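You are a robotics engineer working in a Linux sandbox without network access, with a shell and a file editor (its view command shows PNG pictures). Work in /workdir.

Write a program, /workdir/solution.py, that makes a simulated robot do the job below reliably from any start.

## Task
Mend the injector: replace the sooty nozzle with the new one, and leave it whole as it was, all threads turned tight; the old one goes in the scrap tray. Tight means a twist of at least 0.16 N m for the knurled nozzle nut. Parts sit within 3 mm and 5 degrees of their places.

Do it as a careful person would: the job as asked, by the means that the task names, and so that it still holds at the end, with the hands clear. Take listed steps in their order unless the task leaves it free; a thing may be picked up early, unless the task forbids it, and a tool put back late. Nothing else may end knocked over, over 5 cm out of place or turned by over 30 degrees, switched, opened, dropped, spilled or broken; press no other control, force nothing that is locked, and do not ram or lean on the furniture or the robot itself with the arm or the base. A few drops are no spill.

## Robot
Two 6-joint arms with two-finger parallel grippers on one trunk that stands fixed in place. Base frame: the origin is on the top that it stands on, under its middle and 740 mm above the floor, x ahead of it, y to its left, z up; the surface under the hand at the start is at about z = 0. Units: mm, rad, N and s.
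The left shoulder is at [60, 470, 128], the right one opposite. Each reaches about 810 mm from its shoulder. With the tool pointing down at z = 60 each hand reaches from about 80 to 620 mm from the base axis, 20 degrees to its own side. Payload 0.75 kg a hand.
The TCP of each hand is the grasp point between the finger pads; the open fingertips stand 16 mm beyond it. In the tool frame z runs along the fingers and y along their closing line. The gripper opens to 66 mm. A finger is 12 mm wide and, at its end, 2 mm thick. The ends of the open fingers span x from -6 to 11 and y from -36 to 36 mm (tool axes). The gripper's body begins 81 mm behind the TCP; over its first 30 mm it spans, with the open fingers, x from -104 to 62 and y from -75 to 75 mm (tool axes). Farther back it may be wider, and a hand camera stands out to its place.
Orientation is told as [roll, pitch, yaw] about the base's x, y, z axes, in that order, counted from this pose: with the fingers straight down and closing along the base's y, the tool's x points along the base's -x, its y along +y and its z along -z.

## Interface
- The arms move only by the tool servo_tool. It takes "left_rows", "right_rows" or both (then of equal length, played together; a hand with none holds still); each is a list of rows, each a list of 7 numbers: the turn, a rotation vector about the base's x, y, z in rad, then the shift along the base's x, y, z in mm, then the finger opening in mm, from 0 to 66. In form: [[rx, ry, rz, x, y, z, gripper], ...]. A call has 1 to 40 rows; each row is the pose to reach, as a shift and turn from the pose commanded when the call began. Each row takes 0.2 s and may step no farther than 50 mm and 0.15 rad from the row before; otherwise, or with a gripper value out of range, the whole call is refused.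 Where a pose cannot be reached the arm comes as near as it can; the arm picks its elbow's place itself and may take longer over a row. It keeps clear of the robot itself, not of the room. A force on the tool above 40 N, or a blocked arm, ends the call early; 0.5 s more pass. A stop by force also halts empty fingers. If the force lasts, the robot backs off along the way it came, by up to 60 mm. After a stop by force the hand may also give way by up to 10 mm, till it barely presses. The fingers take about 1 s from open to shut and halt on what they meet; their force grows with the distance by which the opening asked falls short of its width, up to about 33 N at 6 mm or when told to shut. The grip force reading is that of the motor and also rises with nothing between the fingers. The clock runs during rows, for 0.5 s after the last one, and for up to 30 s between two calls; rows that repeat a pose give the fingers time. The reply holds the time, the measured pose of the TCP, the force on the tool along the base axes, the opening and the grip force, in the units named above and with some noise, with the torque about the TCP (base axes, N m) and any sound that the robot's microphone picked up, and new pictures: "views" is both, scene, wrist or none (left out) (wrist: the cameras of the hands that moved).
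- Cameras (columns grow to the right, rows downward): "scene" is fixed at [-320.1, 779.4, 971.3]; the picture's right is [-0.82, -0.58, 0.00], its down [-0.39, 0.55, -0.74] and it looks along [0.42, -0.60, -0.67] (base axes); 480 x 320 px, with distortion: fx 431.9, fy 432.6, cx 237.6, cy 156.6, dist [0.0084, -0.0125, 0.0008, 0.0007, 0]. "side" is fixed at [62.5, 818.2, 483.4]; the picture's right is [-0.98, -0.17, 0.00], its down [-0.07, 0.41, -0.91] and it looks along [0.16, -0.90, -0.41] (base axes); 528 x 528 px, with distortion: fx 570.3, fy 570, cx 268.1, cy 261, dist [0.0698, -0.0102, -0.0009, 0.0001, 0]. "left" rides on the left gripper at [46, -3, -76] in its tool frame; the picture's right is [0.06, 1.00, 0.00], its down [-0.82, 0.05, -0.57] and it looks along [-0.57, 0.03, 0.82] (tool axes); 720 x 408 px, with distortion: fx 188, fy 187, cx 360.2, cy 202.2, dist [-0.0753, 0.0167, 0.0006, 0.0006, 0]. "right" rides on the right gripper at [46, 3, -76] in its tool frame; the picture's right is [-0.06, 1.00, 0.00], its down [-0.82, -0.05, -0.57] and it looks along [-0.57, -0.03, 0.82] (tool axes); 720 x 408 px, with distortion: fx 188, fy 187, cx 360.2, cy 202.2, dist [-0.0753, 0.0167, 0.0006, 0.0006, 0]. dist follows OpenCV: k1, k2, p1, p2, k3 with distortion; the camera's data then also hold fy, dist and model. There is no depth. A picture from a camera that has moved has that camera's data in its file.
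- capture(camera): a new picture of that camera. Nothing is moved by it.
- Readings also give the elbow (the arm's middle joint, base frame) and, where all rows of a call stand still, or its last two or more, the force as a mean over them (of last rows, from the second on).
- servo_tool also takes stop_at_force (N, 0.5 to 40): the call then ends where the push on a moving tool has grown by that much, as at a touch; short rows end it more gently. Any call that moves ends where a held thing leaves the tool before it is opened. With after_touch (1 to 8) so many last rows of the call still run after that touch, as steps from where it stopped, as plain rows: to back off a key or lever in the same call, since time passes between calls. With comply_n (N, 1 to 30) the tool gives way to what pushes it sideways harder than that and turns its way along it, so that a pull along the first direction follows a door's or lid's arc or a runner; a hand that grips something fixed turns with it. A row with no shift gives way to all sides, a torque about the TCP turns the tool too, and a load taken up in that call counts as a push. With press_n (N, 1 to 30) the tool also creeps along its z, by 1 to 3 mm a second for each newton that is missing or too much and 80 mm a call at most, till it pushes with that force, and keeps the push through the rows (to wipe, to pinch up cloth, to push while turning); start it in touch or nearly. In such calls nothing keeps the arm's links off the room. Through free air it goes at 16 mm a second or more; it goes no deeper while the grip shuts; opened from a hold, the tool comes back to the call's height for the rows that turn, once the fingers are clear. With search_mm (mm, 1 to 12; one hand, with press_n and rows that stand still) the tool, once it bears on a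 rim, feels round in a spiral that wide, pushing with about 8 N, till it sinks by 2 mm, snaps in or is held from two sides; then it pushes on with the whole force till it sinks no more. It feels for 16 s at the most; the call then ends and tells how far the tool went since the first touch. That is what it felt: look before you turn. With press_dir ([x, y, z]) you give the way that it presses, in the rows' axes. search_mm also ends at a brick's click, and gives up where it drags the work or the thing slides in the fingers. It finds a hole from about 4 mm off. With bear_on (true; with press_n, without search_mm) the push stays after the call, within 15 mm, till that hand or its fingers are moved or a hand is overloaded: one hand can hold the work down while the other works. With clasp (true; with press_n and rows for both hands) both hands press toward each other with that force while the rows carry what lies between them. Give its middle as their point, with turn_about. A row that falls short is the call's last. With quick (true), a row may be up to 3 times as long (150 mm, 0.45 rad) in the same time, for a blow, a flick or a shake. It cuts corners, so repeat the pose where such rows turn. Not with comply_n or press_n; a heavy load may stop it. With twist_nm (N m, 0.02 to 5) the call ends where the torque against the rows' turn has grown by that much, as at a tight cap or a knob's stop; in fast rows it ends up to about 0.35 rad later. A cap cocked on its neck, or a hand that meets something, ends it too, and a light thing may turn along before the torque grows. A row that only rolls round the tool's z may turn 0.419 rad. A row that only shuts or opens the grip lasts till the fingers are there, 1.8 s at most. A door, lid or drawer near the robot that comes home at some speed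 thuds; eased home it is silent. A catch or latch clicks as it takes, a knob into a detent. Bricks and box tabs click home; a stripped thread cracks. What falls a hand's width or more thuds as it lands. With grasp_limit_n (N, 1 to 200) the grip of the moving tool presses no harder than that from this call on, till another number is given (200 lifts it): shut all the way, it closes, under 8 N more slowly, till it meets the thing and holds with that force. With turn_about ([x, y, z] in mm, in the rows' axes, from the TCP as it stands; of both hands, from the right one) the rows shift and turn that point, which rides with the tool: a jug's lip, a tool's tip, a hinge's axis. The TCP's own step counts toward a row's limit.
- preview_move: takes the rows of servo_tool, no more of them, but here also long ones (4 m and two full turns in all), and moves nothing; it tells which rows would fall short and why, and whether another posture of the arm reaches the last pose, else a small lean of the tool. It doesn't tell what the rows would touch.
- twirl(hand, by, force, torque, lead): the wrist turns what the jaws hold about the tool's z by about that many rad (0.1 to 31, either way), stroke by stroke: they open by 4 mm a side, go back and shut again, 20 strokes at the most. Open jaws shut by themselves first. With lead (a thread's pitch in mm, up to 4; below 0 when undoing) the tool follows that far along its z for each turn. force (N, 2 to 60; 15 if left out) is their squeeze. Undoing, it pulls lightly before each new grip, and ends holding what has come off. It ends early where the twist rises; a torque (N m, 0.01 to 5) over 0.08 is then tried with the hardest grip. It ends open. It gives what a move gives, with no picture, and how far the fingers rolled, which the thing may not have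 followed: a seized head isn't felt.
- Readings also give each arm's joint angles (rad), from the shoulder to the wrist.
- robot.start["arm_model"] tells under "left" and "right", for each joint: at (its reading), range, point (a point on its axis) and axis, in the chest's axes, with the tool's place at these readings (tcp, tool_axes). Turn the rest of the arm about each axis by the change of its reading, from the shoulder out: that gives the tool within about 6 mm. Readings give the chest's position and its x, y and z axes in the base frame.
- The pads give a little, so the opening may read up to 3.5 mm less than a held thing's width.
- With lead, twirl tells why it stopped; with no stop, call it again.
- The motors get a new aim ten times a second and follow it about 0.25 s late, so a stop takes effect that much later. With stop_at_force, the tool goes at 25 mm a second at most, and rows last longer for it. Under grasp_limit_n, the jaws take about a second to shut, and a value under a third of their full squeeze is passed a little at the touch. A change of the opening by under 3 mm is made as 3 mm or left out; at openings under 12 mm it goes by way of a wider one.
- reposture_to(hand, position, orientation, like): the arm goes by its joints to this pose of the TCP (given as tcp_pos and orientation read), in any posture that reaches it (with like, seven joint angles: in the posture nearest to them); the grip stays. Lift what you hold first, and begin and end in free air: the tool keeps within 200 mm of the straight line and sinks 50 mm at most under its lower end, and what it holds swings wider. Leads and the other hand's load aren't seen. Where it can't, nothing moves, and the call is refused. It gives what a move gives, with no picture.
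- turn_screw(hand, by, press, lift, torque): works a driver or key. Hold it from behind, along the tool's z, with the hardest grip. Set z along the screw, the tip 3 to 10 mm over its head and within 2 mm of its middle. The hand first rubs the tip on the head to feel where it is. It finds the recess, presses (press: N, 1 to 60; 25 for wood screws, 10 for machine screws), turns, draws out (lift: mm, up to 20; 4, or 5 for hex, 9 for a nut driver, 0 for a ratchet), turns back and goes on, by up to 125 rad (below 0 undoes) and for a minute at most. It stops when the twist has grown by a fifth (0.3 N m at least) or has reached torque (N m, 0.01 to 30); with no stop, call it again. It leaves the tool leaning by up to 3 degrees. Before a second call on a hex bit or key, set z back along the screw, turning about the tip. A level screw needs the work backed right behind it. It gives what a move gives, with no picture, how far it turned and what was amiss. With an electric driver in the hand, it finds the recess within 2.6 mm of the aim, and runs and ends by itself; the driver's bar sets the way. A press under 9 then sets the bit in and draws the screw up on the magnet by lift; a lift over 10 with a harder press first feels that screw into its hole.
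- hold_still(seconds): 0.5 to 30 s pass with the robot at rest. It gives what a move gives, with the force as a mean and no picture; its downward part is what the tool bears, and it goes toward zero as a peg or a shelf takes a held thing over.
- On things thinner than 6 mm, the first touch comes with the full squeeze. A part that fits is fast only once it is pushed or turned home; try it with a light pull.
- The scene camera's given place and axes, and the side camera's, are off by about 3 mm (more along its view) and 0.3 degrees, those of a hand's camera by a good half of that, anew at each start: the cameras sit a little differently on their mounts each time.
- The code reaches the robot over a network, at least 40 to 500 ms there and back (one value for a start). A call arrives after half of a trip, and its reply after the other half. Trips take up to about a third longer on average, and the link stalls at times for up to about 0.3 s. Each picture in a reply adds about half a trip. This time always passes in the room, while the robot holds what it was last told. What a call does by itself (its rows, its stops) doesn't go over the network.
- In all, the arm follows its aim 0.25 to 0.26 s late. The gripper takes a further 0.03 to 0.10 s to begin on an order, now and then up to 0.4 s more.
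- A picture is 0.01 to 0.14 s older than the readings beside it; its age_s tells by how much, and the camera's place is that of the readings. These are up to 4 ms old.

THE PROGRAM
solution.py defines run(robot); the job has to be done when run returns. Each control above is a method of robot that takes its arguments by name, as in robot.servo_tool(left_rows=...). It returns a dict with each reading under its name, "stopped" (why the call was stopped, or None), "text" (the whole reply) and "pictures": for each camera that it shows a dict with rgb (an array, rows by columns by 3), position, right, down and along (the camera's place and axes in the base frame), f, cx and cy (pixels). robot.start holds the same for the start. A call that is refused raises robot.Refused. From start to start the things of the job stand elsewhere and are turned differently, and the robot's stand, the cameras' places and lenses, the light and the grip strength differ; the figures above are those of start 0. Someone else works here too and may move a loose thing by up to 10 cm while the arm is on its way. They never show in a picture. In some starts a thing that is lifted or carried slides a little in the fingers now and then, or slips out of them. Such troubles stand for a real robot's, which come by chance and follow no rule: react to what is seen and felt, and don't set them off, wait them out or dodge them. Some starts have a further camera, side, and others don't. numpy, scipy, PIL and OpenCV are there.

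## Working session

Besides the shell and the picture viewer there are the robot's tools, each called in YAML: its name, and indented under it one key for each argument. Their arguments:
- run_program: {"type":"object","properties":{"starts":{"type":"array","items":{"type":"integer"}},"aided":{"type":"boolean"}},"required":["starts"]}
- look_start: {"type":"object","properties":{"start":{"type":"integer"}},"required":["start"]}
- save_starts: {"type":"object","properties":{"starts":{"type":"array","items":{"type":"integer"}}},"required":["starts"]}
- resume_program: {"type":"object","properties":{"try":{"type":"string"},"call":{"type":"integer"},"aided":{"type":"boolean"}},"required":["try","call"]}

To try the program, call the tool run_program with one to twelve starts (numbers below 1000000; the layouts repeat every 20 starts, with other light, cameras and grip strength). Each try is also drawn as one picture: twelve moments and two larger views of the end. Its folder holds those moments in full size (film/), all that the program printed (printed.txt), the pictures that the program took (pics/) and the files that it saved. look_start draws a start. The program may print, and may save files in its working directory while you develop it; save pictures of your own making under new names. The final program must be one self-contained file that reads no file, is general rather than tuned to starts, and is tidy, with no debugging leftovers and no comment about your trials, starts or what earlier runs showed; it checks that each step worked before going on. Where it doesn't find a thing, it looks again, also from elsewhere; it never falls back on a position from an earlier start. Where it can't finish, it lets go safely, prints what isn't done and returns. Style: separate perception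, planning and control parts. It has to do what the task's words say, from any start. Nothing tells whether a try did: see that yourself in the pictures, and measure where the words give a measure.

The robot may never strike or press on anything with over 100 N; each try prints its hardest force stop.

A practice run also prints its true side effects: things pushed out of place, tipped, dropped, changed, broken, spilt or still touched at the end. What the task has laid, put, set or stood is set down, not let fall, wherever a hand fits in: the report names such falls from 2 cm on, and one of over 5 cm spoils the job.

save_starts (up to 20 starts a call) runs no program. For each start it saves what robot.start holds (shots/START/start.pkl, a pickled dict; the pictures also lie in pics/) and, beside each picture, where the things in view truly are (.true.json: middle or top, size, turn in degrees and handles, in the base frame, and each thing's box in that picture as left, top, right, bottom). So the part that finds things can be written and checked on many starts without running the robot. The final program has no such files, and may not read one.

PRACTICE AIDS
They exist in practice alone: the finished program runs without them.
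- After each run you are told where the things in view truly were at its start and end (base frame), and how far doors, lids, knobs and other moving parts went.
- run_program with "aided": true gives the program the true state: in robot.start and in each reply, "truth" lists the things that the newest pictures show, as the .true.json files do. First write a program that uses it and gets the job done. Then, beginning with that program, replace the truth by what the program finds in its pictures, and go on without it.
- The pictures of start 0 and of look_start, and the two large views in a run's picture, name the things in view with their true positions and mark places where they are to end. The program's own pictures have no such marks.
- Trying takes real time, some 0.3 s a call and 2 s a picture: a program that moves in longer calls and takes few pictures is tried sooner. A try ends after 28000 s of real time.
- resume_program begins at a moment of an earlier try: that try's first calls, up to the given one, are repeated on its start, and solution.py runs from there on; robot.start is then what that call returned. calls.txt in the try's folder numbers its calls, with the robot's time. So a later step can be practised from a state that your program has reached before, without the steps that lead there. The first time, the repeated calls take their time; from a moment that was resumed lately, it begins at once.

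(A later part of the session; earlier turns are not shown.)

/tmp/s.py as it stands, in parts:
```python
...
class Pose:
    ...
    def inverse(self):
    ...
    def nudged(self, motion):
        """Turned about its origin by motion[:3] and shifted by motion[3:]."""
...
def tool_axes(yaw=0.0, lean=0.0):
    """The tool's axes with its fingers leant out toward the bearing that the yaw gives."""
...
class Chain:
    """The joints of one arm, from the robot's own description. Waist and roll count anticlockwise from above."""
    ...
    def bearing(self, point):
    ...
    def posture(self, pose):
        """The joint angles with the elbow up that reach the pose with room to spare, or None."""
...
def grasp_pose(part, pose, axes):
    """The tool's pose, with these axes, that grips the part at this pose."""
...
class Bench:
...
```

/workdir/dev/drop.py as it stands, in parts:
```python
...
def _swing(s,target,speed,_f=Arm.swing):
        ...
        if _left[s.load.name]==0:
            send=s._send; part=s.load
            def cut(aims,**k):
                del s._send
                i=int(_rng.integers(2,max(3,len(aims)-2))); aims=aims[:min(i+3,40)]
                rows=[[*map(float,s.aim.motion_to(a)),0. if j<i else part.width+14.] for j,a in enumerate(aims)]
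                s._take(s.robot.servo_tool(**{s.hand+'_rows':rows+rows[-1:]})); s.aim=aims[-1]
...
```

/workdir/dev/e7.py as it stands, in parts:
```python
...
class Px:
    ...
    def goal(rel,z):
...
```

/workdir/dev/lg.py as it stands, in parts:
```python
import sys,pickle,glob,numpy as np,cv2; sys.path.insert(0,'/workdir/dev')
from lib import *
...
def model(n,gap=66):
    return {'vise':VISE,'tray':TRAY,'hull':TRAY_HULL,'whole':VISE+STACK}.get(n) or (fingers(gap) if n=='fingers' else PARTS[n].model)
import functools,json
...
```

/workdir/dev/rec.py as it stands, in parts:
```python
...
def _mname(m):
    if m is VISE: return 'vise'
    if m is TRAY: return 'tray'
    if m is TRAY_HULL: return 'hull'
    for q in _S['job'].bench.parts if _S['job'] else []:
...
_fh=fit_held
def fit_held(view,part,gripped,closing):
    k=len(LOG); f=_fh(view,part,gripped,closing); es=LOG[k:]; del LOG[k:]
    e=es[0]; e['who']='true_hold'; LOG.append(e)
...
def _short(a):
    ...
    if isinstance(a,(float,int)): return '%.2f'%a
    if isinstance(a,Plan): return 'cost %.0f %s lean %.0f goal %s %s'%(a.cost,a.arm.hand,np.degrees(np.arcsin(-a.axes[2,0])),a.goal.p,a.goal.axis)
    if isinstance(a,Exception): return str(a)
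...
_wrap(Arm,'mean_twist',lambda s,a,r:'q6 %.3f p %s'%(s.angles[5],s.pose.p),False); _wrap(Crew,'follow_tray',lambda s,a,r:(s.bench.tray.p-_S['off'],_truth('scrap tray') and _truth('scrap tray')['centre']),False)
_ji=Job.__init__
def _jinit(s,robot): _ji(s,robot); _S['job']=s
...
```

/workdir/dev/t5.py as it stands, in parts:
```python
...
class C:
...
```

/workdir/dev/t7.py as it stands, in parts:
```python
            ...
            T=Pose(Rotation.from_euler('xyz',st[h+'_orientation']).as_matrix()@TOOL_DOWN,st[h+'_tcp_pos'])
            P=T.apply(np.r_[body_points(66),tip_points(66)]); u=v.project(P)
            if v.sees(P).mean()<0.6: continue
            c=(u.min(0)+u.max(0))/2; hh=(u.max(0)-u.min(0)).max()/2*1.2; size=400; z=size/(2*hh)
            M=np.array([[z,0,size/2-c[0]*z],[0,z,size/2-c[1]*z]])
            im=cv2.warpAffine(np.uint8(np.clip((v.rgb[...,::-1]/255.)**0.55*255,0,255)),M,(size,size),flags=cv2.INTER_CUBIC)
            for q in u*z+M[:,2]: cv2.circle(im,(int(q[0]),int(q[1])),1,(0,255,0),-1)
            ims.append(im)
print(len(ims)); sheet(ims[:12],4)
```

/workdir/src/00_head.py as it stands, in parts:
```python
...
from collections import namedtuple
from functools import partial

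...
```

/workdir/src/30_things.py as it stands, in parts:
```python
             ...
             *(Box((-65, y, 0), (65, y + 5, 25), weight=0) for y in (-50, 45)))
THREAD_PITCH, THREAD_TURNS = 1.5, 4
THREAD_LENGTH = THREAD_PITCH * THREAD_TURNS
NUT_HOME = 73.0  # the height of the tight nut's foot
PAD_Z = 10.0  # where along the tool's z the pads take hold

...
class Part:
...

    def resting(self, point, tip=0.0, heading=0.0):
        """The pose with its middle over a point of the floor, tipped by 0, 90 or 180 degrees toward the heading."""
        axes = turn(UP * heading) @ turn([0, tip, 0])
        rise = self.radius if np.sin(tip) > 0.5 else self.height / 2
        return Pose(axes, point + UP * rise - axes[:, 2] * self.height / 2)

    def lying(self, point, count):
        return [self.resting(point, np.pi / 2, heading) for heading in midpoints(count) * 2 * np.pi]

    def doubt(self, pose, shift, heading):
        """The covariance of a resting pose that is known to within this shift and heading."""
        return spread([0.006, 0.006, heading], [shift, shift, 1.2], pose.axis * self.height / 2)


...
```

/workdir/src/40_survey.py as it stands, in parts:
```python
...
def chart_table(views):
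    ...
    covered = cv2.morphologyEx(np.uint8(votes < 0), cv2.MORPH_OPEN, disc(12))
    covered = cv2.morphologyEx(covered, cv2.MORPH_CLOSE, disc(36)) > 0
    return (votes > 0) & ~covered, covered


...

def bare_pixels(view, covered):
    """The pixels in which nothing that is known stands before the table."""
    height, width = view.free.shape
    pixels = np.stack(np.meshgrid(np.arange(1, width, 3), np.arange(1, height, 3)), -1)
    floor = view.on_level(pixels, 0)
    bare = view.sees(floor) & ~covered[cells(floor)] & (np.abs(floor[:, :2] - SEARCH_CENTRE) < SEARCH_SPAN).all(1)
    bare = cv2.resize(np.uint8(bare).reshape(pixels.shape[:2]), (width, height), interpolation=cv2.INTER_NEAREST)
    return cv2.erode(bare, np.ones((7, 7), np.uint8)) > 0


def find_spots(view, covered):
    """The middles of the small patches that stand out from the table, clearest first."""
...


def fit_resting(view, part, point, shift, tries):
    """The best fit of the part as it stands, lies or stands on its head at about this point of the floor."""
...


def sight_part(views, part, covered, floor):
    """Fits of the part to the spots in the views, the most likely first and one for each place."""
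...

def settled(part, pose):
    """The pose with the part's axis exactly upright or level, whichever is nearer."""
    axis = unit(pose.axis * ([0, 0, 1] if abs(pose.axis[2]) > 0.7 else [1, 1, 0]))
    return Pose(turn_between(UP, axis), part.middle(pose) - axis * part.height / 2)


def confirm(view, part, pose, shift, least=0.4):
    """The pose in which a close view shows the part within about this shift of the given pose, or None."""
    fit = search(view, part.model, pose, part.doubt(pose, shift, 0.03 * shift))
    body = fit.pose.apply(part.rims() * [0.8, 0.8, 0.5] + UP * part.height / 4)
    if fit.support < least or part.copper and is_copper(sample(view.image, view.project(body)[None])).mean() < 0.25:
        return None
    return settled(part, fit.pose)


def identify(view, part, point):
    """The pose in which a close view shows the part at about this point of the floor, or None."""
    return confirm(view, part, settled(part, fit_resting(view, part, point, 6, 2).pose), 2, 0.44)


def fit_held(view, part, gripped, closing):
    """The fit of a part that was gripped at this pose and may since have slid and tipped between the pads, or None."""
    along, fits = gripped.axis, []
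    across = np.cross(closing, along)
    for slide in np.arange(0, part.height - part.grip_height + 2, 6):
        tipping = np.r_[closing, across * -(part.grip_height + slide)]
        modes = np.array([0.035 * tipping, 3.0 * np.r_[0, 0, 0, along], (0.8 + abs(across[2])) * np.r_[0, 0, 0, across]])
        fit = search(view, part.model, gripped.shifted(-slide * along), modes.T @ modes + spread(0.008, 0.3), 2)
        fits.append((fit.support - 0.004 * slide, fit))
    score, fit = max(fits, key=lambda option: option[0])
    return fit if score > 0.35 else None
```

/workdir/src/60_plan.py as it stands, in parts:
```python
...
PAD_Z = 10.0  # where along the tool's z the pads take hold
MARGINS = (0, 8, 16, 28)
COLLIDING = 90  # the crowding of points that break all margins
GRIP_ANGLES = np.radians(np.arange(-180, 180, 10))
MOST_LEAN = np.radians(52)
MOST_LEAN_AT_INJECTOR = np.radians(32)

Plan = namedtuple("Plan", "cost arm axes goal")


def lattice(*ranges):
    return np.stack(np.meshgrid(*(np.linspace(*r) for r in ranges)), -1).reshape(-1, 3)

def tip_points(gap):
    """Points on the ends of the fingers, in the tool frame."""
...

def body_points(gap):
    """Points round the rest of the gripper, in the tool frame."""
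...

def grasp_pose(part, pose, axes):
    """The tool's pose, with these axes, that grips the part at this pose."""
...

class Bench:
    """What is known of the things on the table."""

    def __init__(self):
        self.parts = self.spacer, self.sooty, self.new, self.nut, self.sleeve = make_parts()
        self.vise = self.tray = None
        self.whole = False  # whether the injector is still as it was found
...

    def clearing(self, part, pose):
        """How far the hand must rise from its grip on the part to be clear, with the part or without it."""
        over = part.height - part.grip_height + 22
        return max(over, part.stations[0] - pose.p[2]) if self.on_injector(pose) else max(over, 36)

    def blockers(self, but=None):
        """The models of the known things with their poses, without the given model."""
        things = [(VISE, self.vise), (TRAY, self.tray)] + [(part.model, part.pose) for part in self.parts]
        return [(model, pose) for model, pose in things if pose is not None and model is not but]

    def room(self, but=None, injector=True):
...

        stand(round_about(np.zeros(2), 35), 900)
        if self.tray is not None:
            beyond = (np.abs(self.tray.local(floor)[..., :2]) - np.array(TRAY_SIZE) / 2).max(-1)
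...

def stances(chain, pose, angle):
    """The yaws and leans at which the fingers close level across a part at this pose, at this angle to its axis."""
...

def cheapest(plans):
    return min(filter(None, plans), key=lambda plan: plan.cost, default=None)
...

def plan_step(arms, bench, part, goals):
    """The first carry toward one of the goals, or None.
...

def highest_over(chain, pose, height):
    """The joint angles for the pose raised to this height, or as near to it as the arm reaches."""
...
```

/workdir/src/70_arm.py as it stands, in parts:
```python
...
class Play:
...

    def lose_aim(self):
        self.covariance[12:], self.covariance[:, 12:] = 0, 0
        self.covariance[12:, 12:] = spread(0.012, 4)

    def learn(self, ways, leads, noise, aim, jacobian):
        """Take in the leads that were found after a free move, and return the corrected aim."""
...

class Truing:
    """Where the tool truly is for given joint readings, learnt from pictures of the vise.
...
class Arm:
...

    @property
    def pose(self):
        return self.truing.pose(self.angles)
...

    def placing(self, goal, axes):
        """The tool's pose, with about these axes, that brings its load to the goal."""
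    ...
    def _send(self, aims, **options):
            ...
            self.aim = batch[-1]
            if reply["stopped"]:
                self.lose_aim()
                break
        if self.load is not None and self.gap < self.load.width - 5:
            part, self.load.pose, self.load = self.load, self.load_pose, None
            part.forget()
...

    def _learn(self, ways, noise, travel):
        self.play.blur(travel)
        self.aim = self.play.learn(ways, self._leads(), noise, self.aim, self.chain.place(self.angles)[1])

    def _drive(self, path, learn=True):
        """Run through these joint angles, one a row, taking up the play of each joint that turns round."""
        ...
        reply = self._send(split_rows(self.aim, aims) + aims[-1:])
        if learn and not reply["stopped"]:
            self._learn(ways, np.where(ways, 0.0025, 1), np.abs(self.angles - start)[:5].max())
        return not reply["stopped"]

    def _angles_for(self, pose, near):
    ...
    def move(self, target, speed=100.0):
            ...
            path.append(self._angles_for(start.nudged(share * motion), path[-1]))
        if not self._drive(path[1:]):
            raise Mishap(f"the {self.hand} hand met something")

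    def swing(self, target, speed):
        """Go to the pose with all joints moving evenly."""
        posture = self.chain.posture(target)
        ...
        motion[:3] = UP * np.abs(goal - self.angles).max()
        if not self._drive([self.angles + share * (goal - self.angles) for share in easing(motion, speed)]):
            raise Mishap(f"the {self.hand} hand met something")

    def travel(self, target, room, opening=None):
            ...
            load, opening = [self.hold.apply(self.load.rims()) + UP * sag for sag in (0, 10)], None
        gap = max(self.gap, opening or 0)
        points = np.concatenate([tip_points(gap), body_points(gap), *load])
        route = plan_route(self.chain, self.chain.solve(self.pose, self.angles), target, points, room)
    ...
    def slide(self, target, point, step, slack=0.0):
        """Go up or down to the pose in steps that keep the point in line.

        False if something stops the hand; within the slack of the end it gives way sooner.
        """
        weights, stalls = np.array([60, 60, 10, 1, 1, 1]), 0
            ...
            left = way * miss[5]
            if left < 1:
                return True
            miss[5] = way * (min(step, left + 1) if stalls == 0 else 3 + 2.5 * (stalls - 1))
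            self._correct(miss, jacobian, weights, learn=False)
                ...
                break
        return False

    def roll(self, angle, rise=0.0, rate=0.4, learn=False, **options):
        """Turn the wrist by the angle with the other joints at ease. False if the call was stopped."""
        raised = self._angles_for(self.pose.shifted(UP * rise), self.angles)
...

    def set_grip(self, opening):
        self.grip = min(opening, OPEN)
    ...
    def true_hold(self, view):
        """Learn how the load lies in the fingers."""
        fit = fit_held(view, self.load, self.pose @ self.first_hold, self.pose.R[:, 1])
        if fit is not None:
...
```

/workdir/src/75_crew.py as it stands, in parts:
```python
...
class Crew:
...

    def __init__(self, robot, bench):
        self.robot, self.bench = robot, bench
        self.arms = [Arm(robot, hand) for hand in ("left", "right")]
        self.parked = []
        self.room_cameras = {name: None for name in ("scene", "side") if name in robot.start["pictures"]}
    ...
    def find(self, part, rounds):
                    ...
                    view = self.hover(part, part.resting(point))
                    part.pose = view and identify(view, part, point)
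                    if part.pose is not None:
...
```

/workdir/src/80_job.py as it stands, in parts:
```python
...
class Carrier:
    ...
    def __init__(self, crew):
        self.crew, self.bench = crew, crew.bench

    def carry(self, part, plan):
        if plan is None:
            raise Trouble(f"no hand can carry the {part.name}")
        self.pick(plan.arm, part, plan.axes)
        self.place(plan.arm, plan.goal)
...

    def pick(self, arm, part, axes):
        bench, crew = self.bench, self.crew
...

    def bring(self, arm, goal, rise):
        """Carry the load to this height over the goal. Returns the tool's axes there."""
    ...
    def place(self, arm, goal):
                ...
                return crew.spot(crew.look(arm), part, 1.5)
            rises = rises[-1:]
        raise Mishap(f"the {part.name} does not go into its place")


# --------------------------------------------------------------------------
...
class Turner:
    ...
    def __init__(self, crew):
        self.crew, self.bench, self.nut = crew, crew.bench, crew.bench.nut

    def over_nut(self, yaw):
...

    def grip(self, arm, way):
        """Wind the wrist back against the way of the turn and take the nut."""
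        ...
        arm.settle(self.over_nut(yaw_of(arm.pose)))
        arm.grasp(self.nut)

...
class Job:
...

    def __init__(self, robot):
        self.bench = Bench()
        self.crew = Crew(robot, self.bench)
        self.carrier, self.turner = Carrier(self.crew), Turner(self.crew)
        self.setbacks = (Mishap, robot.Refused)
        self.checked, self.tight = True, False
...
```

```bash
cd /workdir && cat > dev/ed.py <<'E'
def sub(f,a,b,n=1):
    f='/workdir/src/'+f; s=open(f).read(); assert s.count(a)>=1,(f,a); assert n==0 or s.count(a)==n,(f,a,s.count(a)); open(f,'w').write(s.replace(a,b))
def cut(f,a,b,new):
    f='/workdir/src/'+f; s=open(f).read(); i=s.index(a); j=len(s) if b is None else s.index(b,i); open(f,'w').write(s[:i]+new+s[j:])
E
python3 - <<'E'
import sys; sys.path.insert(0,'/workdir/dev')
from ed import *
f='40_survey.py'
sub(f,'''    covered = cv2.morphologyEx(covered, cv2.MORPH_CLOSE, disc(36)) > 0
''','''    covered = cv2.morphologyEx(cv2.dilate(covered, disc(20)) & (votes < 0), cv2.MORPH_CLOSE, disc(36)) > 0
''')
cut(f,'def bare_pixels','def find_spots','''def bare_pixels(view, covered):
    """The pixels in which nothing that is known stands before the table or the tray's floor."""
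    height, width = view.free.shape
    pixels = np.stack(np.meshgrid(np.arange(1, width, 3), np.arange(1, height, 3)), -1)
    floor = view.on_level(pixels, TRAY_FLOOR)
    bare = view.sees(floor) & ~covered[cells(floor)] & (np.abs(floor[:, :2] - SEARCH_CENTRE) < SEARCH_SPAN).all(1)
    bare = cv2.resize(np.uint8(bare).reshape(pixels.shape[:2]), (width, height), interpolation=cv2.INTER_NEAREST)
    return cv2.erode(bare, np.ones((7, 7), np.uint8)) > 0


''')
cut(f,'def fit_resting','def sight_part','''def fit_resting(view, part, point, shift, tries, slants=(0,)):
    """The best fit of the part at about this point of the floor: standing, on its head, or lying at these slants."""
    guesses = [part.resting(point, tip) for tip in part.ends]
    guesses += [guess for slant in slants for guess in part.lying(point, 8, slant)]
    sight = point + UP * part.radius - view.pose.p
    fits = []
    for guess in guesses:
        guess = guess.shifted(sight * [1, 1, 0] * (part.middle(guess)[2] - point[2] - part.radius) / sight[2])
        lengthwise = np.r_[0, 0, 0, guess.axis * [1, 1, 0] * part.height / 5]
        doubt = part.doubt(guess, shift, 0.25) + np.outer(lengthwise, lengthwise)
        fits.append(search(view, part.model, guess, doubt, tries))
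    return max(fits, key=lambda fit: fit.support * min(fit.count, 25))


''')
cut(f,'def settled',None,'''def settled(part, pose):
    """The pose with the part's axis exactly upright or level, if it is nearly so."""
    axis = unit(pose.axis * ([0, 0, 1] if abs(pose.axis[2]) > 0.7 else [1, 1, 0]))
    axis = axis if angle_between(axis, pose.axis) < 0.25 else pose.axis
    return Pose(turn_between(UP, axis), part.middle(pose) - axis * part.height / 2)


def confirm(view, part, pose, shift, least=0.4):
    """The pose in which a close view shows the part within about this shift of the given pose, or None."""
    fit = search(view, part.model, pose, part.doubt(pose, shift, 0.03 * shift))
    return settled(part, fit.pose) if fit.support > least else None


def looks_right(view, part, pose):
    """Whether the part's colour shows at this pose, with mostly table, tray or vise round it."""
    hull = np.zeros_like(view.free)
    cv2.fillConvexPoly(hull, cv2.convexHull(view.project(pose.apply(part.rims())).round().astype(np.int32)), 1)
    near, far = (cv2.dilate(hull, np.ones((size, size), np.uint8)) for size in (5, 17))
    inside, around = (view.image[(mask & view.free) > 0] for mask in (hull, far - near))
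    backdrop = is_wood(around) | is_red(around) | is_blue(around)
    return part.colour(inside).sum() > 0.2 * len(inside) and backdrop.sum() > 0.6 * len(around)


def identify(view, part, point, slants):
    """The pose in which a close view shows the part at about this point of the floor, or None."""
    pose = confirm(view, part, settled(part, fit_resting(view, part, point, 6, 2, slants).pose), 2, 0.43)
    return pose if pose is not None and looks_right(view, part, pose) else None


def fit_held(view, part, grip, gripped, tool):
    """The fit of a part that was gripped at this pose and may since have slid and tipped between the pads, or None."""
    closing, along = tool.R[:, 1], -tool.axis if grip.endwise else gripped.axis
    across, fits = np.cross(closing, along), []
    for slide in np.arange(0, part.height - grip.height + 2, 6):
        tipping = np.r_[closing, np.cross(gripped.axis, closing) * (grip.height + slide)]
        modes = np.array([0.035 * tipping, np.r_[0, 0, 0, 3 * along], np.r_[0, 0, 0, (0.8 + abs(across[2])) * across]])
        fit = search(view, part.model, gripped.shifted(-slide * along), modes.T @ modes + spread(0.008, 0.3), 2)
        fits.append((fit.support - 0.004 * slide, fit))
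    score, fit = max(fits, key=lambda option: option[0])
    return fit if score > 0.35 else None
''')
f='30_things.py'
cut(f,'    def resting','    def doubt','''    def resting(self, point, tip=0.0, heading=0.0):
        """The pose with its middle over a point of the floor that it touches, tipped toward the heading."""
        axes = turn(UP * heading) @ turn([0, tip, 0])
        rise = self.radius * np.sin(tip) + self.height / 2 * abs(np.cos(tip))
        return Pose(axes, point + UP * rise - axes[:, 2] * self.height / 2)

    def lying(self, point, count, slant=0.0):
        return [self.resting(point, np.pi / 2 - slant, heading) for heading in midpoints(count) * 2 * np.pi]

''')
sub(f,'''THREAD_PITCH, THREAD_TURNS''','''TRUNK_RADIUS, ARM_BASE_RADIUS = 50.0, 110.0
THREAD_PITCH, THREAD_TURNS''')

f='60_plan.py'
cut(f,'PAD_Z = 10.0','def lattice','''MARGINS = (0, 8, 16, 28)
COLLIDING = 90  # the crowding of points that break all margins
CRAMPED = 500  # the cost of a grip at which the fingertips may touch something else
MOST_LEAN = np.radians(52)
MOST_LEAN_AT_INJECTOR = np.radians(32)

Plan = namedtuple("Plan", "cost arm grip axes goal")


''')
cut(f,'def grasp_pose','class Bench','')
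sub(f,'''    def __init__(self):
        self.parts = self.spacer, self.sooty, self.new, self.nut, self.sleeve = make_parts()
''','''    def __init__(self, shoulders):
        self.parts = self.spacer, self.sooty, self.new, self.nut, self.sleeve = make_parts()
        self.stands = Model(Lathe([(0, TRUNK_RADIUS), (600, TRUNK_RADIUS)], weight=0),
                            *(Lathe([(0, ARM_BASE_RADIUS), (z, ARM_BASE_RADIUS)], weight=0, centre=(x, y))
                              for x, y, z in shoulders))
''')
sub(f,'''    def clearing(self, part, pose):
        """How far the hand must rise from its grip on the part to be clear, with the part or without it."""
        over = part.height - part.grip_height + 22
        return max(over, part.stations[0] - pose.p[2]) if self.on_injector(pose) else max(over, 36)
''','''    def slants(self, point):
        """The slants at which a part may lie at this point: level, or also propped up by the tray or the vise."""
        props = ((self.tray, TRAY_SIZE), (self.vise, VISE_SIZE))
        near = any((np.abs(pose.local(point)[:2]) < np.array(size) / 2 + 15).all() for pose, size in props)
        return (0, 0.5, -0.5) if near else (0,)

    def clearing(self, part, pose):
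        """How far the hand must rise from its grip on the part to be clear, with the part or without it."""
        return max(part.headroom, part.stations[0] - pose.p[2] if self.on_injector(pose) else 36)
''')
sub(f,'''        things = [(VISE, self.vise), (TRAY, self.tray)] + [(part.model, part.pose) for part in self.parts]
''','''        things = [(self.stands, Pose()), (VISE, self.vise), (TRAY, self.tray)]
        things += [(part.model, part.pose) for part in self.parts]
''')
sub(f,'''        stand(round_about(np.zeros(2), 35), 900)
''','''        for shape in self.stands.shapes:
            height, radius = shape.profile[-1]
            stand(round_about(shape.centre, radius), height)
''')
cut(f,'def stances','def cheapest','''def stances(chain, pose, direction):
    """The yaws and leans at which the fingers close level on a part at this pose, whose axis they hold this way."""
    tip, heading = angle_between(pose.axis, UP), np.arctan2(pose.axis[1], pose.axis[0])
    if abs(direction[1]) > 0.7:
        leans = np.arange(-0.8, 0.81, 0.16) if np.sin(tip) > 0.95 else []
        return [(heading - np.copysign(np.pi / 2, direction[1]), lean) for lean in leans]
    if np.sin(tip) < 0.2:
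        ways = [(chain.bearing(pose.p) + roll, np.pi * round(tip / np.pi)) for roll in np.arange(-2.6, 2.61, 0.2)]
    else:
        ways = [(heading, tip), (heading + np.pi, -tip)]
    return [(yaw, wrap(np.arctan2(-direction[0], -direction[2]) - tip)) for yaw, tip in ways]


class Site:
    """A pose at which a part is to be gripped or let go, with the room round it."""

    def __init__(self, bench, part, pose):
        self.part, self.pose, self.rise = part, pose, UP * bench.clearing(part, pose)
        self.room = bench.room(but=part, injector=not bench.on_injector(pose))
        self.most_lean = MOST_LEAN_AT_INJECTOR if bench.on_injector(pose) else MOST_LEAN

    def stance(self, chain, grip, direction, limit=np.inf, leeway=0.0):
        """The cost and the tool's axes of the best stance for this grip from which the hand can also rise."""
        options = []
        for yaw, lean in stances(chain, self.pose, direction):
            cost = 20 * abs(lean) + 30 * lean ** 2 + 1.5 * abs(wrap(yaw - chain.bearing(self.pose.p)))
            if abs(lean) < self.most_lean + leeway and cost < limit:
                tool = grip.tool_pose(self.pose, tool_axes(yaw, lean))
                body, tips = (self.room.crowding(tool.apply(points(grip.opening))) for points in (body_points, tip_points))
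                if body < COLLIDING:
                    options.append((cost + body + 0.5 * tips + CRAMPED * (tips > COLLIDING), tool))
        for cost, tool in sorted(options, key=lambda option: option[0]):
            if cost < limit and all(chain.posture(pose) is not None for pose in (tool, tool.shifted(self.rise))):
                return cost, tool.R
        return np.inf, None


def plan_carry(arms, start, end):
    """The best way to carry a part between two sites, with the first arm preferred, or None."""
    best = Plan(np.inf, None, None, None, end.pose)
    for (rank, arm), grip in itertools.product(enumerate(arms), start.part.grips):
        for direction in grip.directions():
            cost = 12 * rank + grip.cost
            first, axes = start.stance(arm.chain, grip, direction, best.cost - cost)
            if axes is not None:
                cost += first + end.stance(arm.chain, grip, direction, best.cost - cost - first)[0]
                best = Plan(cost, arm, grip, axes, end.pose) if cost < best.cost else best
    return best if best.arm else None


''')
cut(f,'def plan_step','def highest_over','''def first_carries(arms, bench, part, goals):
    """Groups of carries that lead toward one of the goals, the more direct ones first.

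    They end on the table where the part must change hands, be stood up, or first be laid so that it can be stood up.
    """
    start, ends = Site(bench, part, part.pose), [Site(bench, part, goal) for goal in goals]
    yield [plan_carry(arms, start, end) for end in ends]
    rests = (rest for rest in rest_sites(bench, part) if plan_carry(arms, rest, ends[0]))
    rests = list(itertools.islice(rests, 6))
    yield [plan_carry(arms, start, rest) for rest in rests]
    for rest in rests:
        sites = [Site(bench, part, pose) for pose in part.lying(rest.pose.p, 12)]
        pairs = [(plan_carry(arms, start, site), plan_carry(arms, site, rest)) for site in sites]
        yield [first._replace(cost=first.cost + second.cost) for first, second in pairs if first and second]


def plan_step(arms, bench, part, goals):
    """The most direct carry toward one of the goals that is not cramped, or else the least cramped one, or None."""
    best = None
    for plans in first_carries(arms, bench, part, goals):
        best = cheapest([best, *plans])
        if best and best.cost < CRAMPED:
            break
    return best


def plan_hover(arms, bench, part, pose):
    """An arm and a pose of its tool from which it has a close view of a part at this pose, or None."""
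    site = Site(bench, part, pose.shifted(UP * bench.clearing(part, pose)))
    site.rise = 0
    plan = plan_carry(arms, site, site)
    return plan and (plan.arm, plan.grip.tool_pose(site.pose, plan.axes))


''')
sub(f,'def tip_points(gap):','@lru_cache\ndef tip_points(gap):')
sub(f,'def body_points(gap):','@lru_cache\ndef body_points(gap):')
sub('00_head.py','from functools import partial','from functools import lru_cache, partial')
E
grep -n "grip_height\|\.width\|\.opening\|grasp_pose\|grip_angle\|\.grip\b\|pad_x" src/7*.py src/8*.py | cut -c1-170
```

```text
src/70_arm.py:122:        self.reading, self.grip, self.trued = None, OPEN, False
src/70_arm.py:152:    def grip_angle(self):
src/70_arm.py:168:            rows = [[*map(float, self.aim.motion_to(aim)), float(self.grip)] for aim in batch]
src/70_arm.py:174:        if self.load is not None and self.gap < self.load.width - 5:
src/70_arm.py:244:        self.grip = opening or self.grip
src/70_arm.py:313:        self.grip = min(opening, OPEN)
src/70_arm.py:320:        gripped = hold.apply(UP * part.grip_height) * [1, 0, 1]
src/70_arm.py:321:        self.hold = self.first_hold = Pose(axes, gripped - axes[:, 2] * part.grip_height)
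src/80_job.py:38:            elif arm.grip == 0:
src/80_job.py:48:                if Site(self.bench, part, goal).stance(arm.chain, arm.grip_angle)[1] is not None:
src/80_job.py:57:            return grasp_pose(part, part.pose, square @ axes).shifted(UP * rise)
src/80_job.py:60:        arm.travel(grasp(bench.clearing(part, part.pose)), bench.room(), part.opening)
src/80_job.py:85:        arm.let_go(part.opening)
src/80_job.py:86:        arm.move(arm.pose.shifted(UP * max(part.height - part.grip_height + 22, 34)), 50)
src/80_job.py:91:        axes = Site(self.bench, part, goal).stance(arm.chain, arm.grip_angle, leeway=0.12)[1]
src/80_job.py:148:        return grasp_pose(self.nut, self.nut.pose, tool_axes(yaw))
src/80_job.py:155:        arm.travel(Pose(target.R, [*target.p[:2], 175]), bench.room(), self.nut.opening)
src/80_job.py:171:        arm.let_go(self.nut.width + 13)
src/80_job.py:178:            self.grip(arm, 1)
src/80_job.py:187:            self.grip(arm, -1)
src/80_job.py:202:            self.grip(arm, -1)
src/80_job.py:255:        steps = [Step("empty the hands", all(arm.grip > 0 for arm in crew.arms), carrier.empty_hands),
```

```bash
cd /workdir && python3 - <<'E'
import sys; sys.path.insert(0,'/workdir/dev')
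from ed import *
f='30_things.py'
sub(f,'''        return spread([0.006, 0.006, heading], [shift, shift, 1.2], pose.axis * self.height / 2)
''','''        propped = abs(np.sin(2 * angle_between(pose.axis, UP))) > 0.1
        tilt, rise = (0.12, 4.0) if propped else (0.006, 1.2)
        return spread([tilt, tilt, heading], [shift, shift, rise], pose.axis * self.height / 2)
''')
f='70_arm.py'
cut(f,'    def learn(self, ways','class Truing','''    def learn(self, ways, leads, noise, aim, jacobian, free):
        """Take in the leads that were found after a move, and return the corrected aim.

        Leads far beyond what friction explains tell of a touch or, in free air, of a wrong aim.
        """
        in_base = np.eye(6)
        in_base[:3, :3] = aim.R
        effect = np.c_[np.eye(6), np.diag(ways), -np.linalg.pinv(jacobian, 1e-5) @ in_base]
        surprise = leads - self.lead(ways)
        odd = surprise ** 2 > 25 * (np.diag(effect @ self.covariance @ effect.T) + noise ** 2)
        if not free:
            noise = np.where(odd, np.abs(surprise), noise)
        elif odd.any():
            self.lose_aim(max(1, np.abs(surprise).max() / 0.012))
        shared = self.covariance @ effect.T
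        gain = shared @ np.linalg.inv(effect @ shared + np.diag(noise ** 2))
        step = gain @ surprise
        self.covariance = symmetric(self.covariance - gain @ shared.T)
        self.state = np.clip(self.state + step[:12], np.repeat([-0.05, 0.001], 6), np.repeat([0.05, 0.04], 6))
        return aim.nudged(in_base @ step[12:])


''')
sub(f,'''    def lose_aim(self):
        self.covariance[12:], self.covariance[:, 12:] = 0, 0
        self.covariance[12:, 12:] = spread(0.012, 4)
''','''    def lose_aim(self, scale=1.0):
        self.covariance[12:], self.covariance[:, 12:] = 0, 0
        self.covariance[12:, 12:] = spread(0.012 * scale, 4 * scale)
''')
sub(f,'''        self.reading, self.grip, self.trued = None, OPEN, False
        self.load = None
''','''        self.reading, self.opening, self.trued = None, OPEN, False
        self.load = self.grip = None
''')
cut(f,'''    @property
    def grip_angle''','    def placing','')
sub(f,'float(self.grip)]','float(self.opening)]')
sub(f,'self.gap < self.load.width - 5','self.gap < self.grip.width - 5')
sub(f,'''    def _learn(self, ways, noise, travel):
        self.play.blur(travel)
        self.aim = self.play.learn(ways, self._leads(), noise, self.aim, self.chain.place(self.angles)[1])

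    def _drive(self, path, learn=True):''','''    def _learn(self, ways, noise, travel, free=False):
        self.play.blur(travel)
        self.aim = self.play.learn(ways, self._leads(), noise, self.aim, self.chain.place(self.angles)[1], free)

    def _drive(self, path, learn=True, free=False):''')
sub(f,'''        if learn and not reply["stopped"]:
            self._learn(ways, np.where(ways, 0.0025, 1), np.abs(self.angles - start)[:5].max())
        return not reply["stopped"]
''','''        if reply["stopped"]:
            raise Mishap(f"the {self.hand} hand met something")
        if learn:
            self._learn(ways, np.where(ways, 0.0025, 1), np.abs(self.angles - start)[:5].max(), free)
''')
sub(f,'''        if not self._drive(path[1:]):
            raise Mishap(f"the {self.hand} hand met something")
''','''        self._drive(path[1:])
''')
sub(f,'''        """Go to the pose with all joints moving evenly."""''','''        """Go to the pose through free air, with all joints moving evenly."""''')
sub(f,'''        if not self._drive([self.angles + share * (goal - self.angles) for share in easing(motion, speed)]):
            raise Mishap(f"the {self.hand} hand met something")
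''','''        self._drive([self.angles + share * (goal - self.angles) for share in easing(motion, speed)], free=True)
        if np.linalg.norm(self.pose.p - target.p) > 30:
            raise Mishap(f"the {self.hand} hand fell short of {np.round(target.p)}")
''')
sub(f,'        self.grip = opening or self.grip\n','        self.opening = opening or self.opening\n')
sub(f,'        gap = max(self.gap, opening or 0)\n','        gap = round(max(self.gap, opening or 0))\n')
sub(f,'''        """Go up or down to the pose in steps that keep the point in line.

        False if something stops the hand; within the slack of the end it gives way sooner.
        """''','''        """Go up or down to the pose in steps that keep the point in line. Returns how far short it has ended.

        It gives way to what stops the hand, and does so sooner within the slack of the end.
        """''')
sub(f,'''            if left < 1:
                return True
''','''            if left < 1:
                break
''')
sub(f,'''                break
        return False

    def roll''','''                break
        return way * self._miss(target, point)[0][5]

    def roll''')
cut(f,'    def set_grip','    def look','''    def set_opening(self, opening):
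        self.opening = min(opening, OPEN)
        self._send([self.aim] * 2)

    def grasp(self, part, grip):
        """Shut the fingers on the part, which they draw to their middle."""
        hold = self.pose.inverse() @ part.pose
        axes = turn_between(hold.axis, grip.squared(hold.axis)) @ hold.R
        gripped = hold.apply(UP * grip.height) * [1, 0, 1]
        self.hold = self.first_hold = Pose(axes, gripped - axes[:, 2] * grip.height)
        self.load, self.grip = part, grip
        self.set_opening(0)
        if self.gap > grip.width + 4:
            self.let_go(grip.opening)
            raise Mishap(f"the fingers do not close on the {part.name}")

    def let_go(self, opening):
        self.roll(0)
        self.load = None
        self.set_opening(opening)

''')
sub(f,'fit_held(view, self.load, self.pose @ self.first_hold, self.pose.R[:, 1])','fit_held(view, self.load, self.grip, self.pose @ self.first_hold, self.pose)')

f='75_crew.py'
sub(f,'''    def __init__(self, robot, bench):
        self.robot, self.bench = robot, bench
        self.arms = [Arm(robot, hand) for hand in ("left", "right")]
''','''    def __init__(self, robot):
        self.robot = robot
        self.arms = [Arm(robot, hand) for hand in ("left", "right")]
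        self.bench = Bench([arm.chain.shoulder for arm in self.arms])
''')
sub(f,'identify(view, part, point)','identify(view, part, point, bench.slants(point))')

f='80_job.py'
sub(f,'''        self.bench = Bench()
        self.crew = Crew(robot, self.bench)
''','''        self.crew = Crew(robot)
        self.bench = self.crew.bench
''')
sub(f,'self.pick(plan.arm, part, plan.axes)','self.pick(plan.arm, part, plan.grip, plan.axes)')
sub(f,'''            elif arm.grip == 0:
                arm.set_grip(arm.gap + 24)''','''            elif arm.opening == 0:
                arm.set_opening(arm.gap + 24)''')
sub(f,'stance(arm.chain, arm.grip_angle)','stance(arm.chain, arm.grip, arm.hold.axis)')
sub(f,'stance(arm.chain, arm.grip_angle, leeway','stance(arm.chain, arm.grip, arm.hold.axis, leeway')
cut(f,'    def pick','    def bring(','''    def pick(self, arm, part, grip, axes):
        bench, crew = self.bench, self.crew

        def grasp(rise=0.0):
            direction = part.pose.axis @ axes
            square = axes @ turn_between(grip.squared(direction), direction)
            return grip.tool_pose(part.pose, square).shifted(UP * rise)

        crew.call(arm)
        arm.travel(grasp(bench.clearing(part, part.pose)), bench.room(), grip.opening)
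        crew.spot(crew.look(arm), part, 4)
        arm.move(grasp(10), 50)
        crew.spot(crew.look(arm), part, 1.5)
        short = arm.slide(grasp(), (0, 0, PAD_Z), 6, 3)
        if short > 4:
            grip.cost += 30
            raise Mishap(f"something is in the way of the fingers at the {part.name}")
        arm.settle(grasp(short if short > 1 else 0))
        crew.spot(crew.look(arm), part, 1.0)
        bench.whole = False
        arm.grasp(part, grip)
        self.lift(arm)
        crew.look(arm)

    def lift(self, arm):
        part, pose = arm.load, arm.load_pose
        clear = arm.pose.shifted(UP * self.bench.clearing(part, pose))
        if not self.bench.on_injector(pose):
            arm.move(clear, 50)
        elif arm.slide(clear, arm.hold.p, 9) > 4:
            self.crew.look(arm)
            self.release(arm)
            raise Mishap(f"the {part.name} does not come off")

    def release(self, arm):
        part = arm.load
        part.pose = settled(part, arm.load_pose)
        arm.let_go(arm.grip.opening)
        arm.move(arm.pose.shifted(UP * max(part.headroom, 34)), 50)

''')
sub(f,'''            rises = rises[-1:]
''','''            rises = rises[-1:]
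        if not fine:
            bench.bare[cells(goal.p)] = False
''')
sub(f,'''        self.crew, self.bench, self.nut = crew, crew.bench, crew.bench.nut
''','''        self.crew, self.bench = crew, crew.bench
        self.nut, self.grip = crew.bench.nut, crew.bench.nut.grips[0]
''')
sub(f,'grasp_pose(self.nut, self.nut.pose, tool_axes(yaw))','self.grip.tool_pose(self.nut.pose, tool_axes(yaw))')
sub(f,'self.nut.opening','self.grip.opening')
sub(f,'self.nut.width + 13','self.grip.width + 13')
sub(f,'def grip(self, arm, way)','def take(self, arm, way)')
sub(f,'self.grip(arm, ','self.take(arm, ',0)
sub(f,'arm.grasp(self.nut)','arm.grasp(self.nut, self.grip)')
sub(f,'all(arm.grip > 0','all(arm.opening > 0')
E
python3 - <<'E'
s=open('/workdir/dev/rec.py').read()
s=s.replace("def fit_held(view,part,gripped,closing):\n    k=len(LOG); f=_fh(view,part,gripped,closing)","def fit_held(view,part,grip,gripped,closing):\n    k=len(LOG); f=_fh(view,part,grip,gripped,closing)")
s=s.replace("    if m is VISE: return 'vise'\n","    if m is VISE: return 'vise'\n    if _S['job'] and m is _S['job'].bench.stands: return 'stands'\n")
s=s.replace("'cost %.0f %s lean %.0f goal %s %s'%(a.cost,a.arm.hand,","'cost %.0f %s open %.0f%s lean %.0f goal %s %s'%(a.cost,a.arm.hand,a.grip.opening,' ENDWISE'*a.grip.endwise,")
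s=s.replace("_ji=Job.__init__","""_la=Play.lose_aim
def _lose(s,scale=None):
    if scale: _p('AIM LOST scale %.1f'%scale)
    _la(s,scale or 1.0)
Play.lose_aim=_lose
_ji=Job.__init__""")
open('/workdir/dev/rec.py','w').write(s)
s=open('/workdir/dev/lg.py').read()
s=s.replace("{'vise':VISE,","{'stands':Bench([(60,470,128),(60,-470,128)]).stands,'vise':VISE,")
open('/workdir/dev/lg.py','w').write(s)
s=open('/workdir/dev/drop.py').read()
s=s.replace("part.width+14.","min(66.,s.grip.width+14.)").replace("part=s.load\n","part=s.load\n")
open('/workdir/dev/drop.py','w').write(s)
E
./mk.sh dev; cat src/*.py > /tmp/s.py; python3 dev/undef.py /tmp/s.py; cat dev/t3.py | head -20
```

```text
2267 solution.py
undefined {}
unused ['run']
long [659, 1121]
from lg import *
def survey_views(L):
    es=[e for e in L if e['who']=='true_on'][:4]; vs=[view(e) for e in es]
    for e,v in zip(es,vs):
        if e['support']>0.5 and e['count']>40: v.pose=Pose(*e['expected'])@Pose(*e['fit']).inverse()@v.pose
    return vs,Pose(*es[0]['expected'])
if __name__=='__main__':
  ims=[]
  for r in sys.argv[1:]:
    L=logof(r); vs,vise=survey_views(L); n=[e for e in L if e['who']=='true_on'][3]['n'][0]
    for k in (n+1,n+2):
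        f=files(L[0]['dir']).get(k)
        if f and '_s' in f.split('/')[-1]: vs.append(View(picture(f)))
    b=Bench(); b.vise=vise; b.assume_whole()
    for v in vs: v.blockers=b.blockers()
    b.tray=find_tray(vs); print(r,len(vs),b.tray.p,[ (np.round(x.p) if x else None) for x in [find_tray([v]) for v in vs]])
    for v in vs: v.blockers=b.blockers()
    bare,cov=chart_table(vs)
    im=np.zeros((*bare.shape,3),np.uint8); im[bare]=(80,140,190); im[cov]=(255,255,255)
    c,seen=top_down(vs[0],0); a=np.uint8(np.clip(c[...,::-1]*255,0,255))*seen[...,None]
```

```bash
cd /workdir/dev && cat > t11.py <<'E'
from lg import *
import time
class A_:
    def __init__(s,st,h): s.chain=Chain(st,h); s.hand=h
st=pickle.load(open('/workdir/shots/0/start.pkl','rb'))
def bench_of(r):
    L=logof(r); arms=[A_(st,h) for h in ('left','right')]; b=Bench([a.chain.shoulder for a in arms])
    b.vise=Pose(*[e for e in L if e['who']=='true_on'][0]['expected']); b.assume_whole()
    b.tray=stood(Pose(*[e for e in L if e['model']=='hull' and e['support']>0.45][-1]['fit']))
    z=np.load(L[0]['dir']+'/chart.npz'); b.bare,b.covered=z['bare'],z['covered']
    if b.vise.p[1]<5: arms.reverse()
    return b,arms
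def free(b,room,q,pose):
    P=pose.apply(np.concatenate([q.rims()*[1,1,k] for k in (0.33,0.66,1)])); P=P[P[:,2]<q.radius+3]
    return (room.layers[0][cells(P)]<P[:,2]*0+2).all()
if __name__=='__main__':
  rng=np.random.default_rng(int(sys.argv[1])); tot=0; bad=0
  for r in sys.argv[2:]:
    b,arms=bench_of(r); b.sleeve.pose=plan_aside(arms[0],b,b.sleeve).goal; b.nut.pose=plan_aside(arms[0],b,b.nut).goal; s=r[4:]
    for k in range(8):
        q=[b.nut,b.new,b.sleeve,b.sooty][k%4]; keep=q.pose; q.pose=None; room=b.room()
        while True:
            p=b.vise.p+np.r_[rng.normal(size=2)*110,0]; h=rng.uniform(0,6.3); pose=q.resting(p,np.pi/2,h)
            if free(b,room,q,pose) and not b.in_tray(p) and p[0]>-40: break
        roll=np.array([-np.sin(h),np.cos(h),0]); hit=''
        for d in range(0,int(rng.uniform(0,160)),2):
            if not free(b,room,q,pose.shifted(roll*2)): hit='*'; break
            pose=pose.shifted(roll*2)
        q.pose=pose; t=time.time()
        floor=b.tray.apply(UP*4); goals=[q.resting(floor)]+q.lying(floor,8) if q is b.sooty else [b.seat(q)]
        p=plan_step(arms,b,q,goals); tot+=1; bad+=p is None or p.cost>CRAMPED
        s+=' | %s%s%s '%(q.name[:3],hit,q.middle(pose)[:2].round().astype(int))+('NONE' if p is None else '%.0f%s%s'%(p.cost,'E' if p.grip.endwise else 'n' if p.grip.cost else '','' if p.goal.axis[2]>.5 else 'L'))+' %.0fs'%(time.time()-t)
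        q.pose=keep
    print(s,flush=True)
  print(bad,'of',tot)
E
time python3 t11.py 0 027_start120 027_start122 027_start123 027_start128 023_start61 023_start62
```

```text
start120 | nut*[451  18] 119 1s | new*[201  58] 712L 14s | sle[195  28] 168EL 3s | soo[309 186] 23L 1s | nut*[198  86] 703EL 15s | new[282 -89] 106L 5s | sle[ 69 105] 727nL 16s | soo*[253 138] 602L 18s
start122 | nut[282  72] 93L 4s | new[143 108] 198EL 4s | sle*[223   2] 696EL 13s | soo*[ 206 -160] 127L 1s | nut[ 224 -112] 128EL 3s | new[ 63 107] 179L 3s | sle[ 346 -386] 112L 6s | soo[ 279 -179] 50L 1s
start123 | nut[ 346 -128] 132EL 4s | new*[190 -92] 841L 11s | sle*[347  11] NONE 10s | soo*[361 -30] NONE 10s | nut[ 328 -127] 116 1s | new*[299 -39] NONE 9s | sle[ 205 -281] 99L 5s | soo*[300  80] 126L 1s
start128 | nut*[346 162] 176n 1s | new*[238  11] 826L 14s | sle*[126  52] NONE 13s | soo[ 159 -234] 132L 2s | nut*[327  70] 732nL 14s | new*[332  35] 769EL 11s | sle[335  77] NONE 10s | soo*[171 199] 135EL 1s
start61 | nut[ 217 -115] 84 2s | new*[243 -23] 141EL 4s | sle[277 -83] 85 2s | soo*[168  29] 126EL 1s | nut*[201 146] 301EL 4s | new[250 -84] 115 3s | sle[232 -67] 106L 5s | soo*[340   5] 664nL 13s
start62 | nut[133 299] 243nL 6s | new[  25 -270] 75 2s | sle*[ 165 -114] NONE 12s | soo[  15 -197] 49L 2s | nut[ 258 -301] 79L 4s | new*[238  56] 197nL 4s | sle[ 290 -308] 112L 7s | soo[ 55 -88] 80nL 1s
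16 of 48
real	5m2.999s
user	4m49.700s
sys	0m9.472s
```

```bash
cd /workdir/dev && python3 - <<'E'
import subprocess
s=open('t7.py').read()
s=s.replace("P=T.apply(np.r_[body_points(66),tip_points(66)])","B=np.r_[lattice((-104,62,2),(-75,75,2),(-81,-111,2))]; P=T.apply(np.r_[B,tip_points(66)[:2]])")
s=s.replace("            for q in u*z+M[:,2]: cv2.circle(im,(int(q[0]),int(q[1])),1,(0,255,0),-1)\n","""            U=(u*z+M[:,2]).astype(int)
            for i in range(8):
                for j in range(i):
                    if (B[i]!=B[j]).sum()==1: cv2.line(im,tuple(map(int,U[i])),tuple(map(int,U[j])),(0,255,0),1)
            for x in (-40,): cv2.line(im,*[tuple(map(int,q)) for q in v.project(T.apply([(x,-75,-81),(x,75,-81)]))*z+M[:,2]],(0,255,255),1)
""").replace("hh=(u.max(0)-u.min(0)).max()/2*1.2","hh=(u.max(0)-u.min(0)).max()/2*1.35")
open('t7b.py','w').write(s)
E
python3 t7b.py 0 1 2 3 4 5 6 7 8
```

```text
34
```

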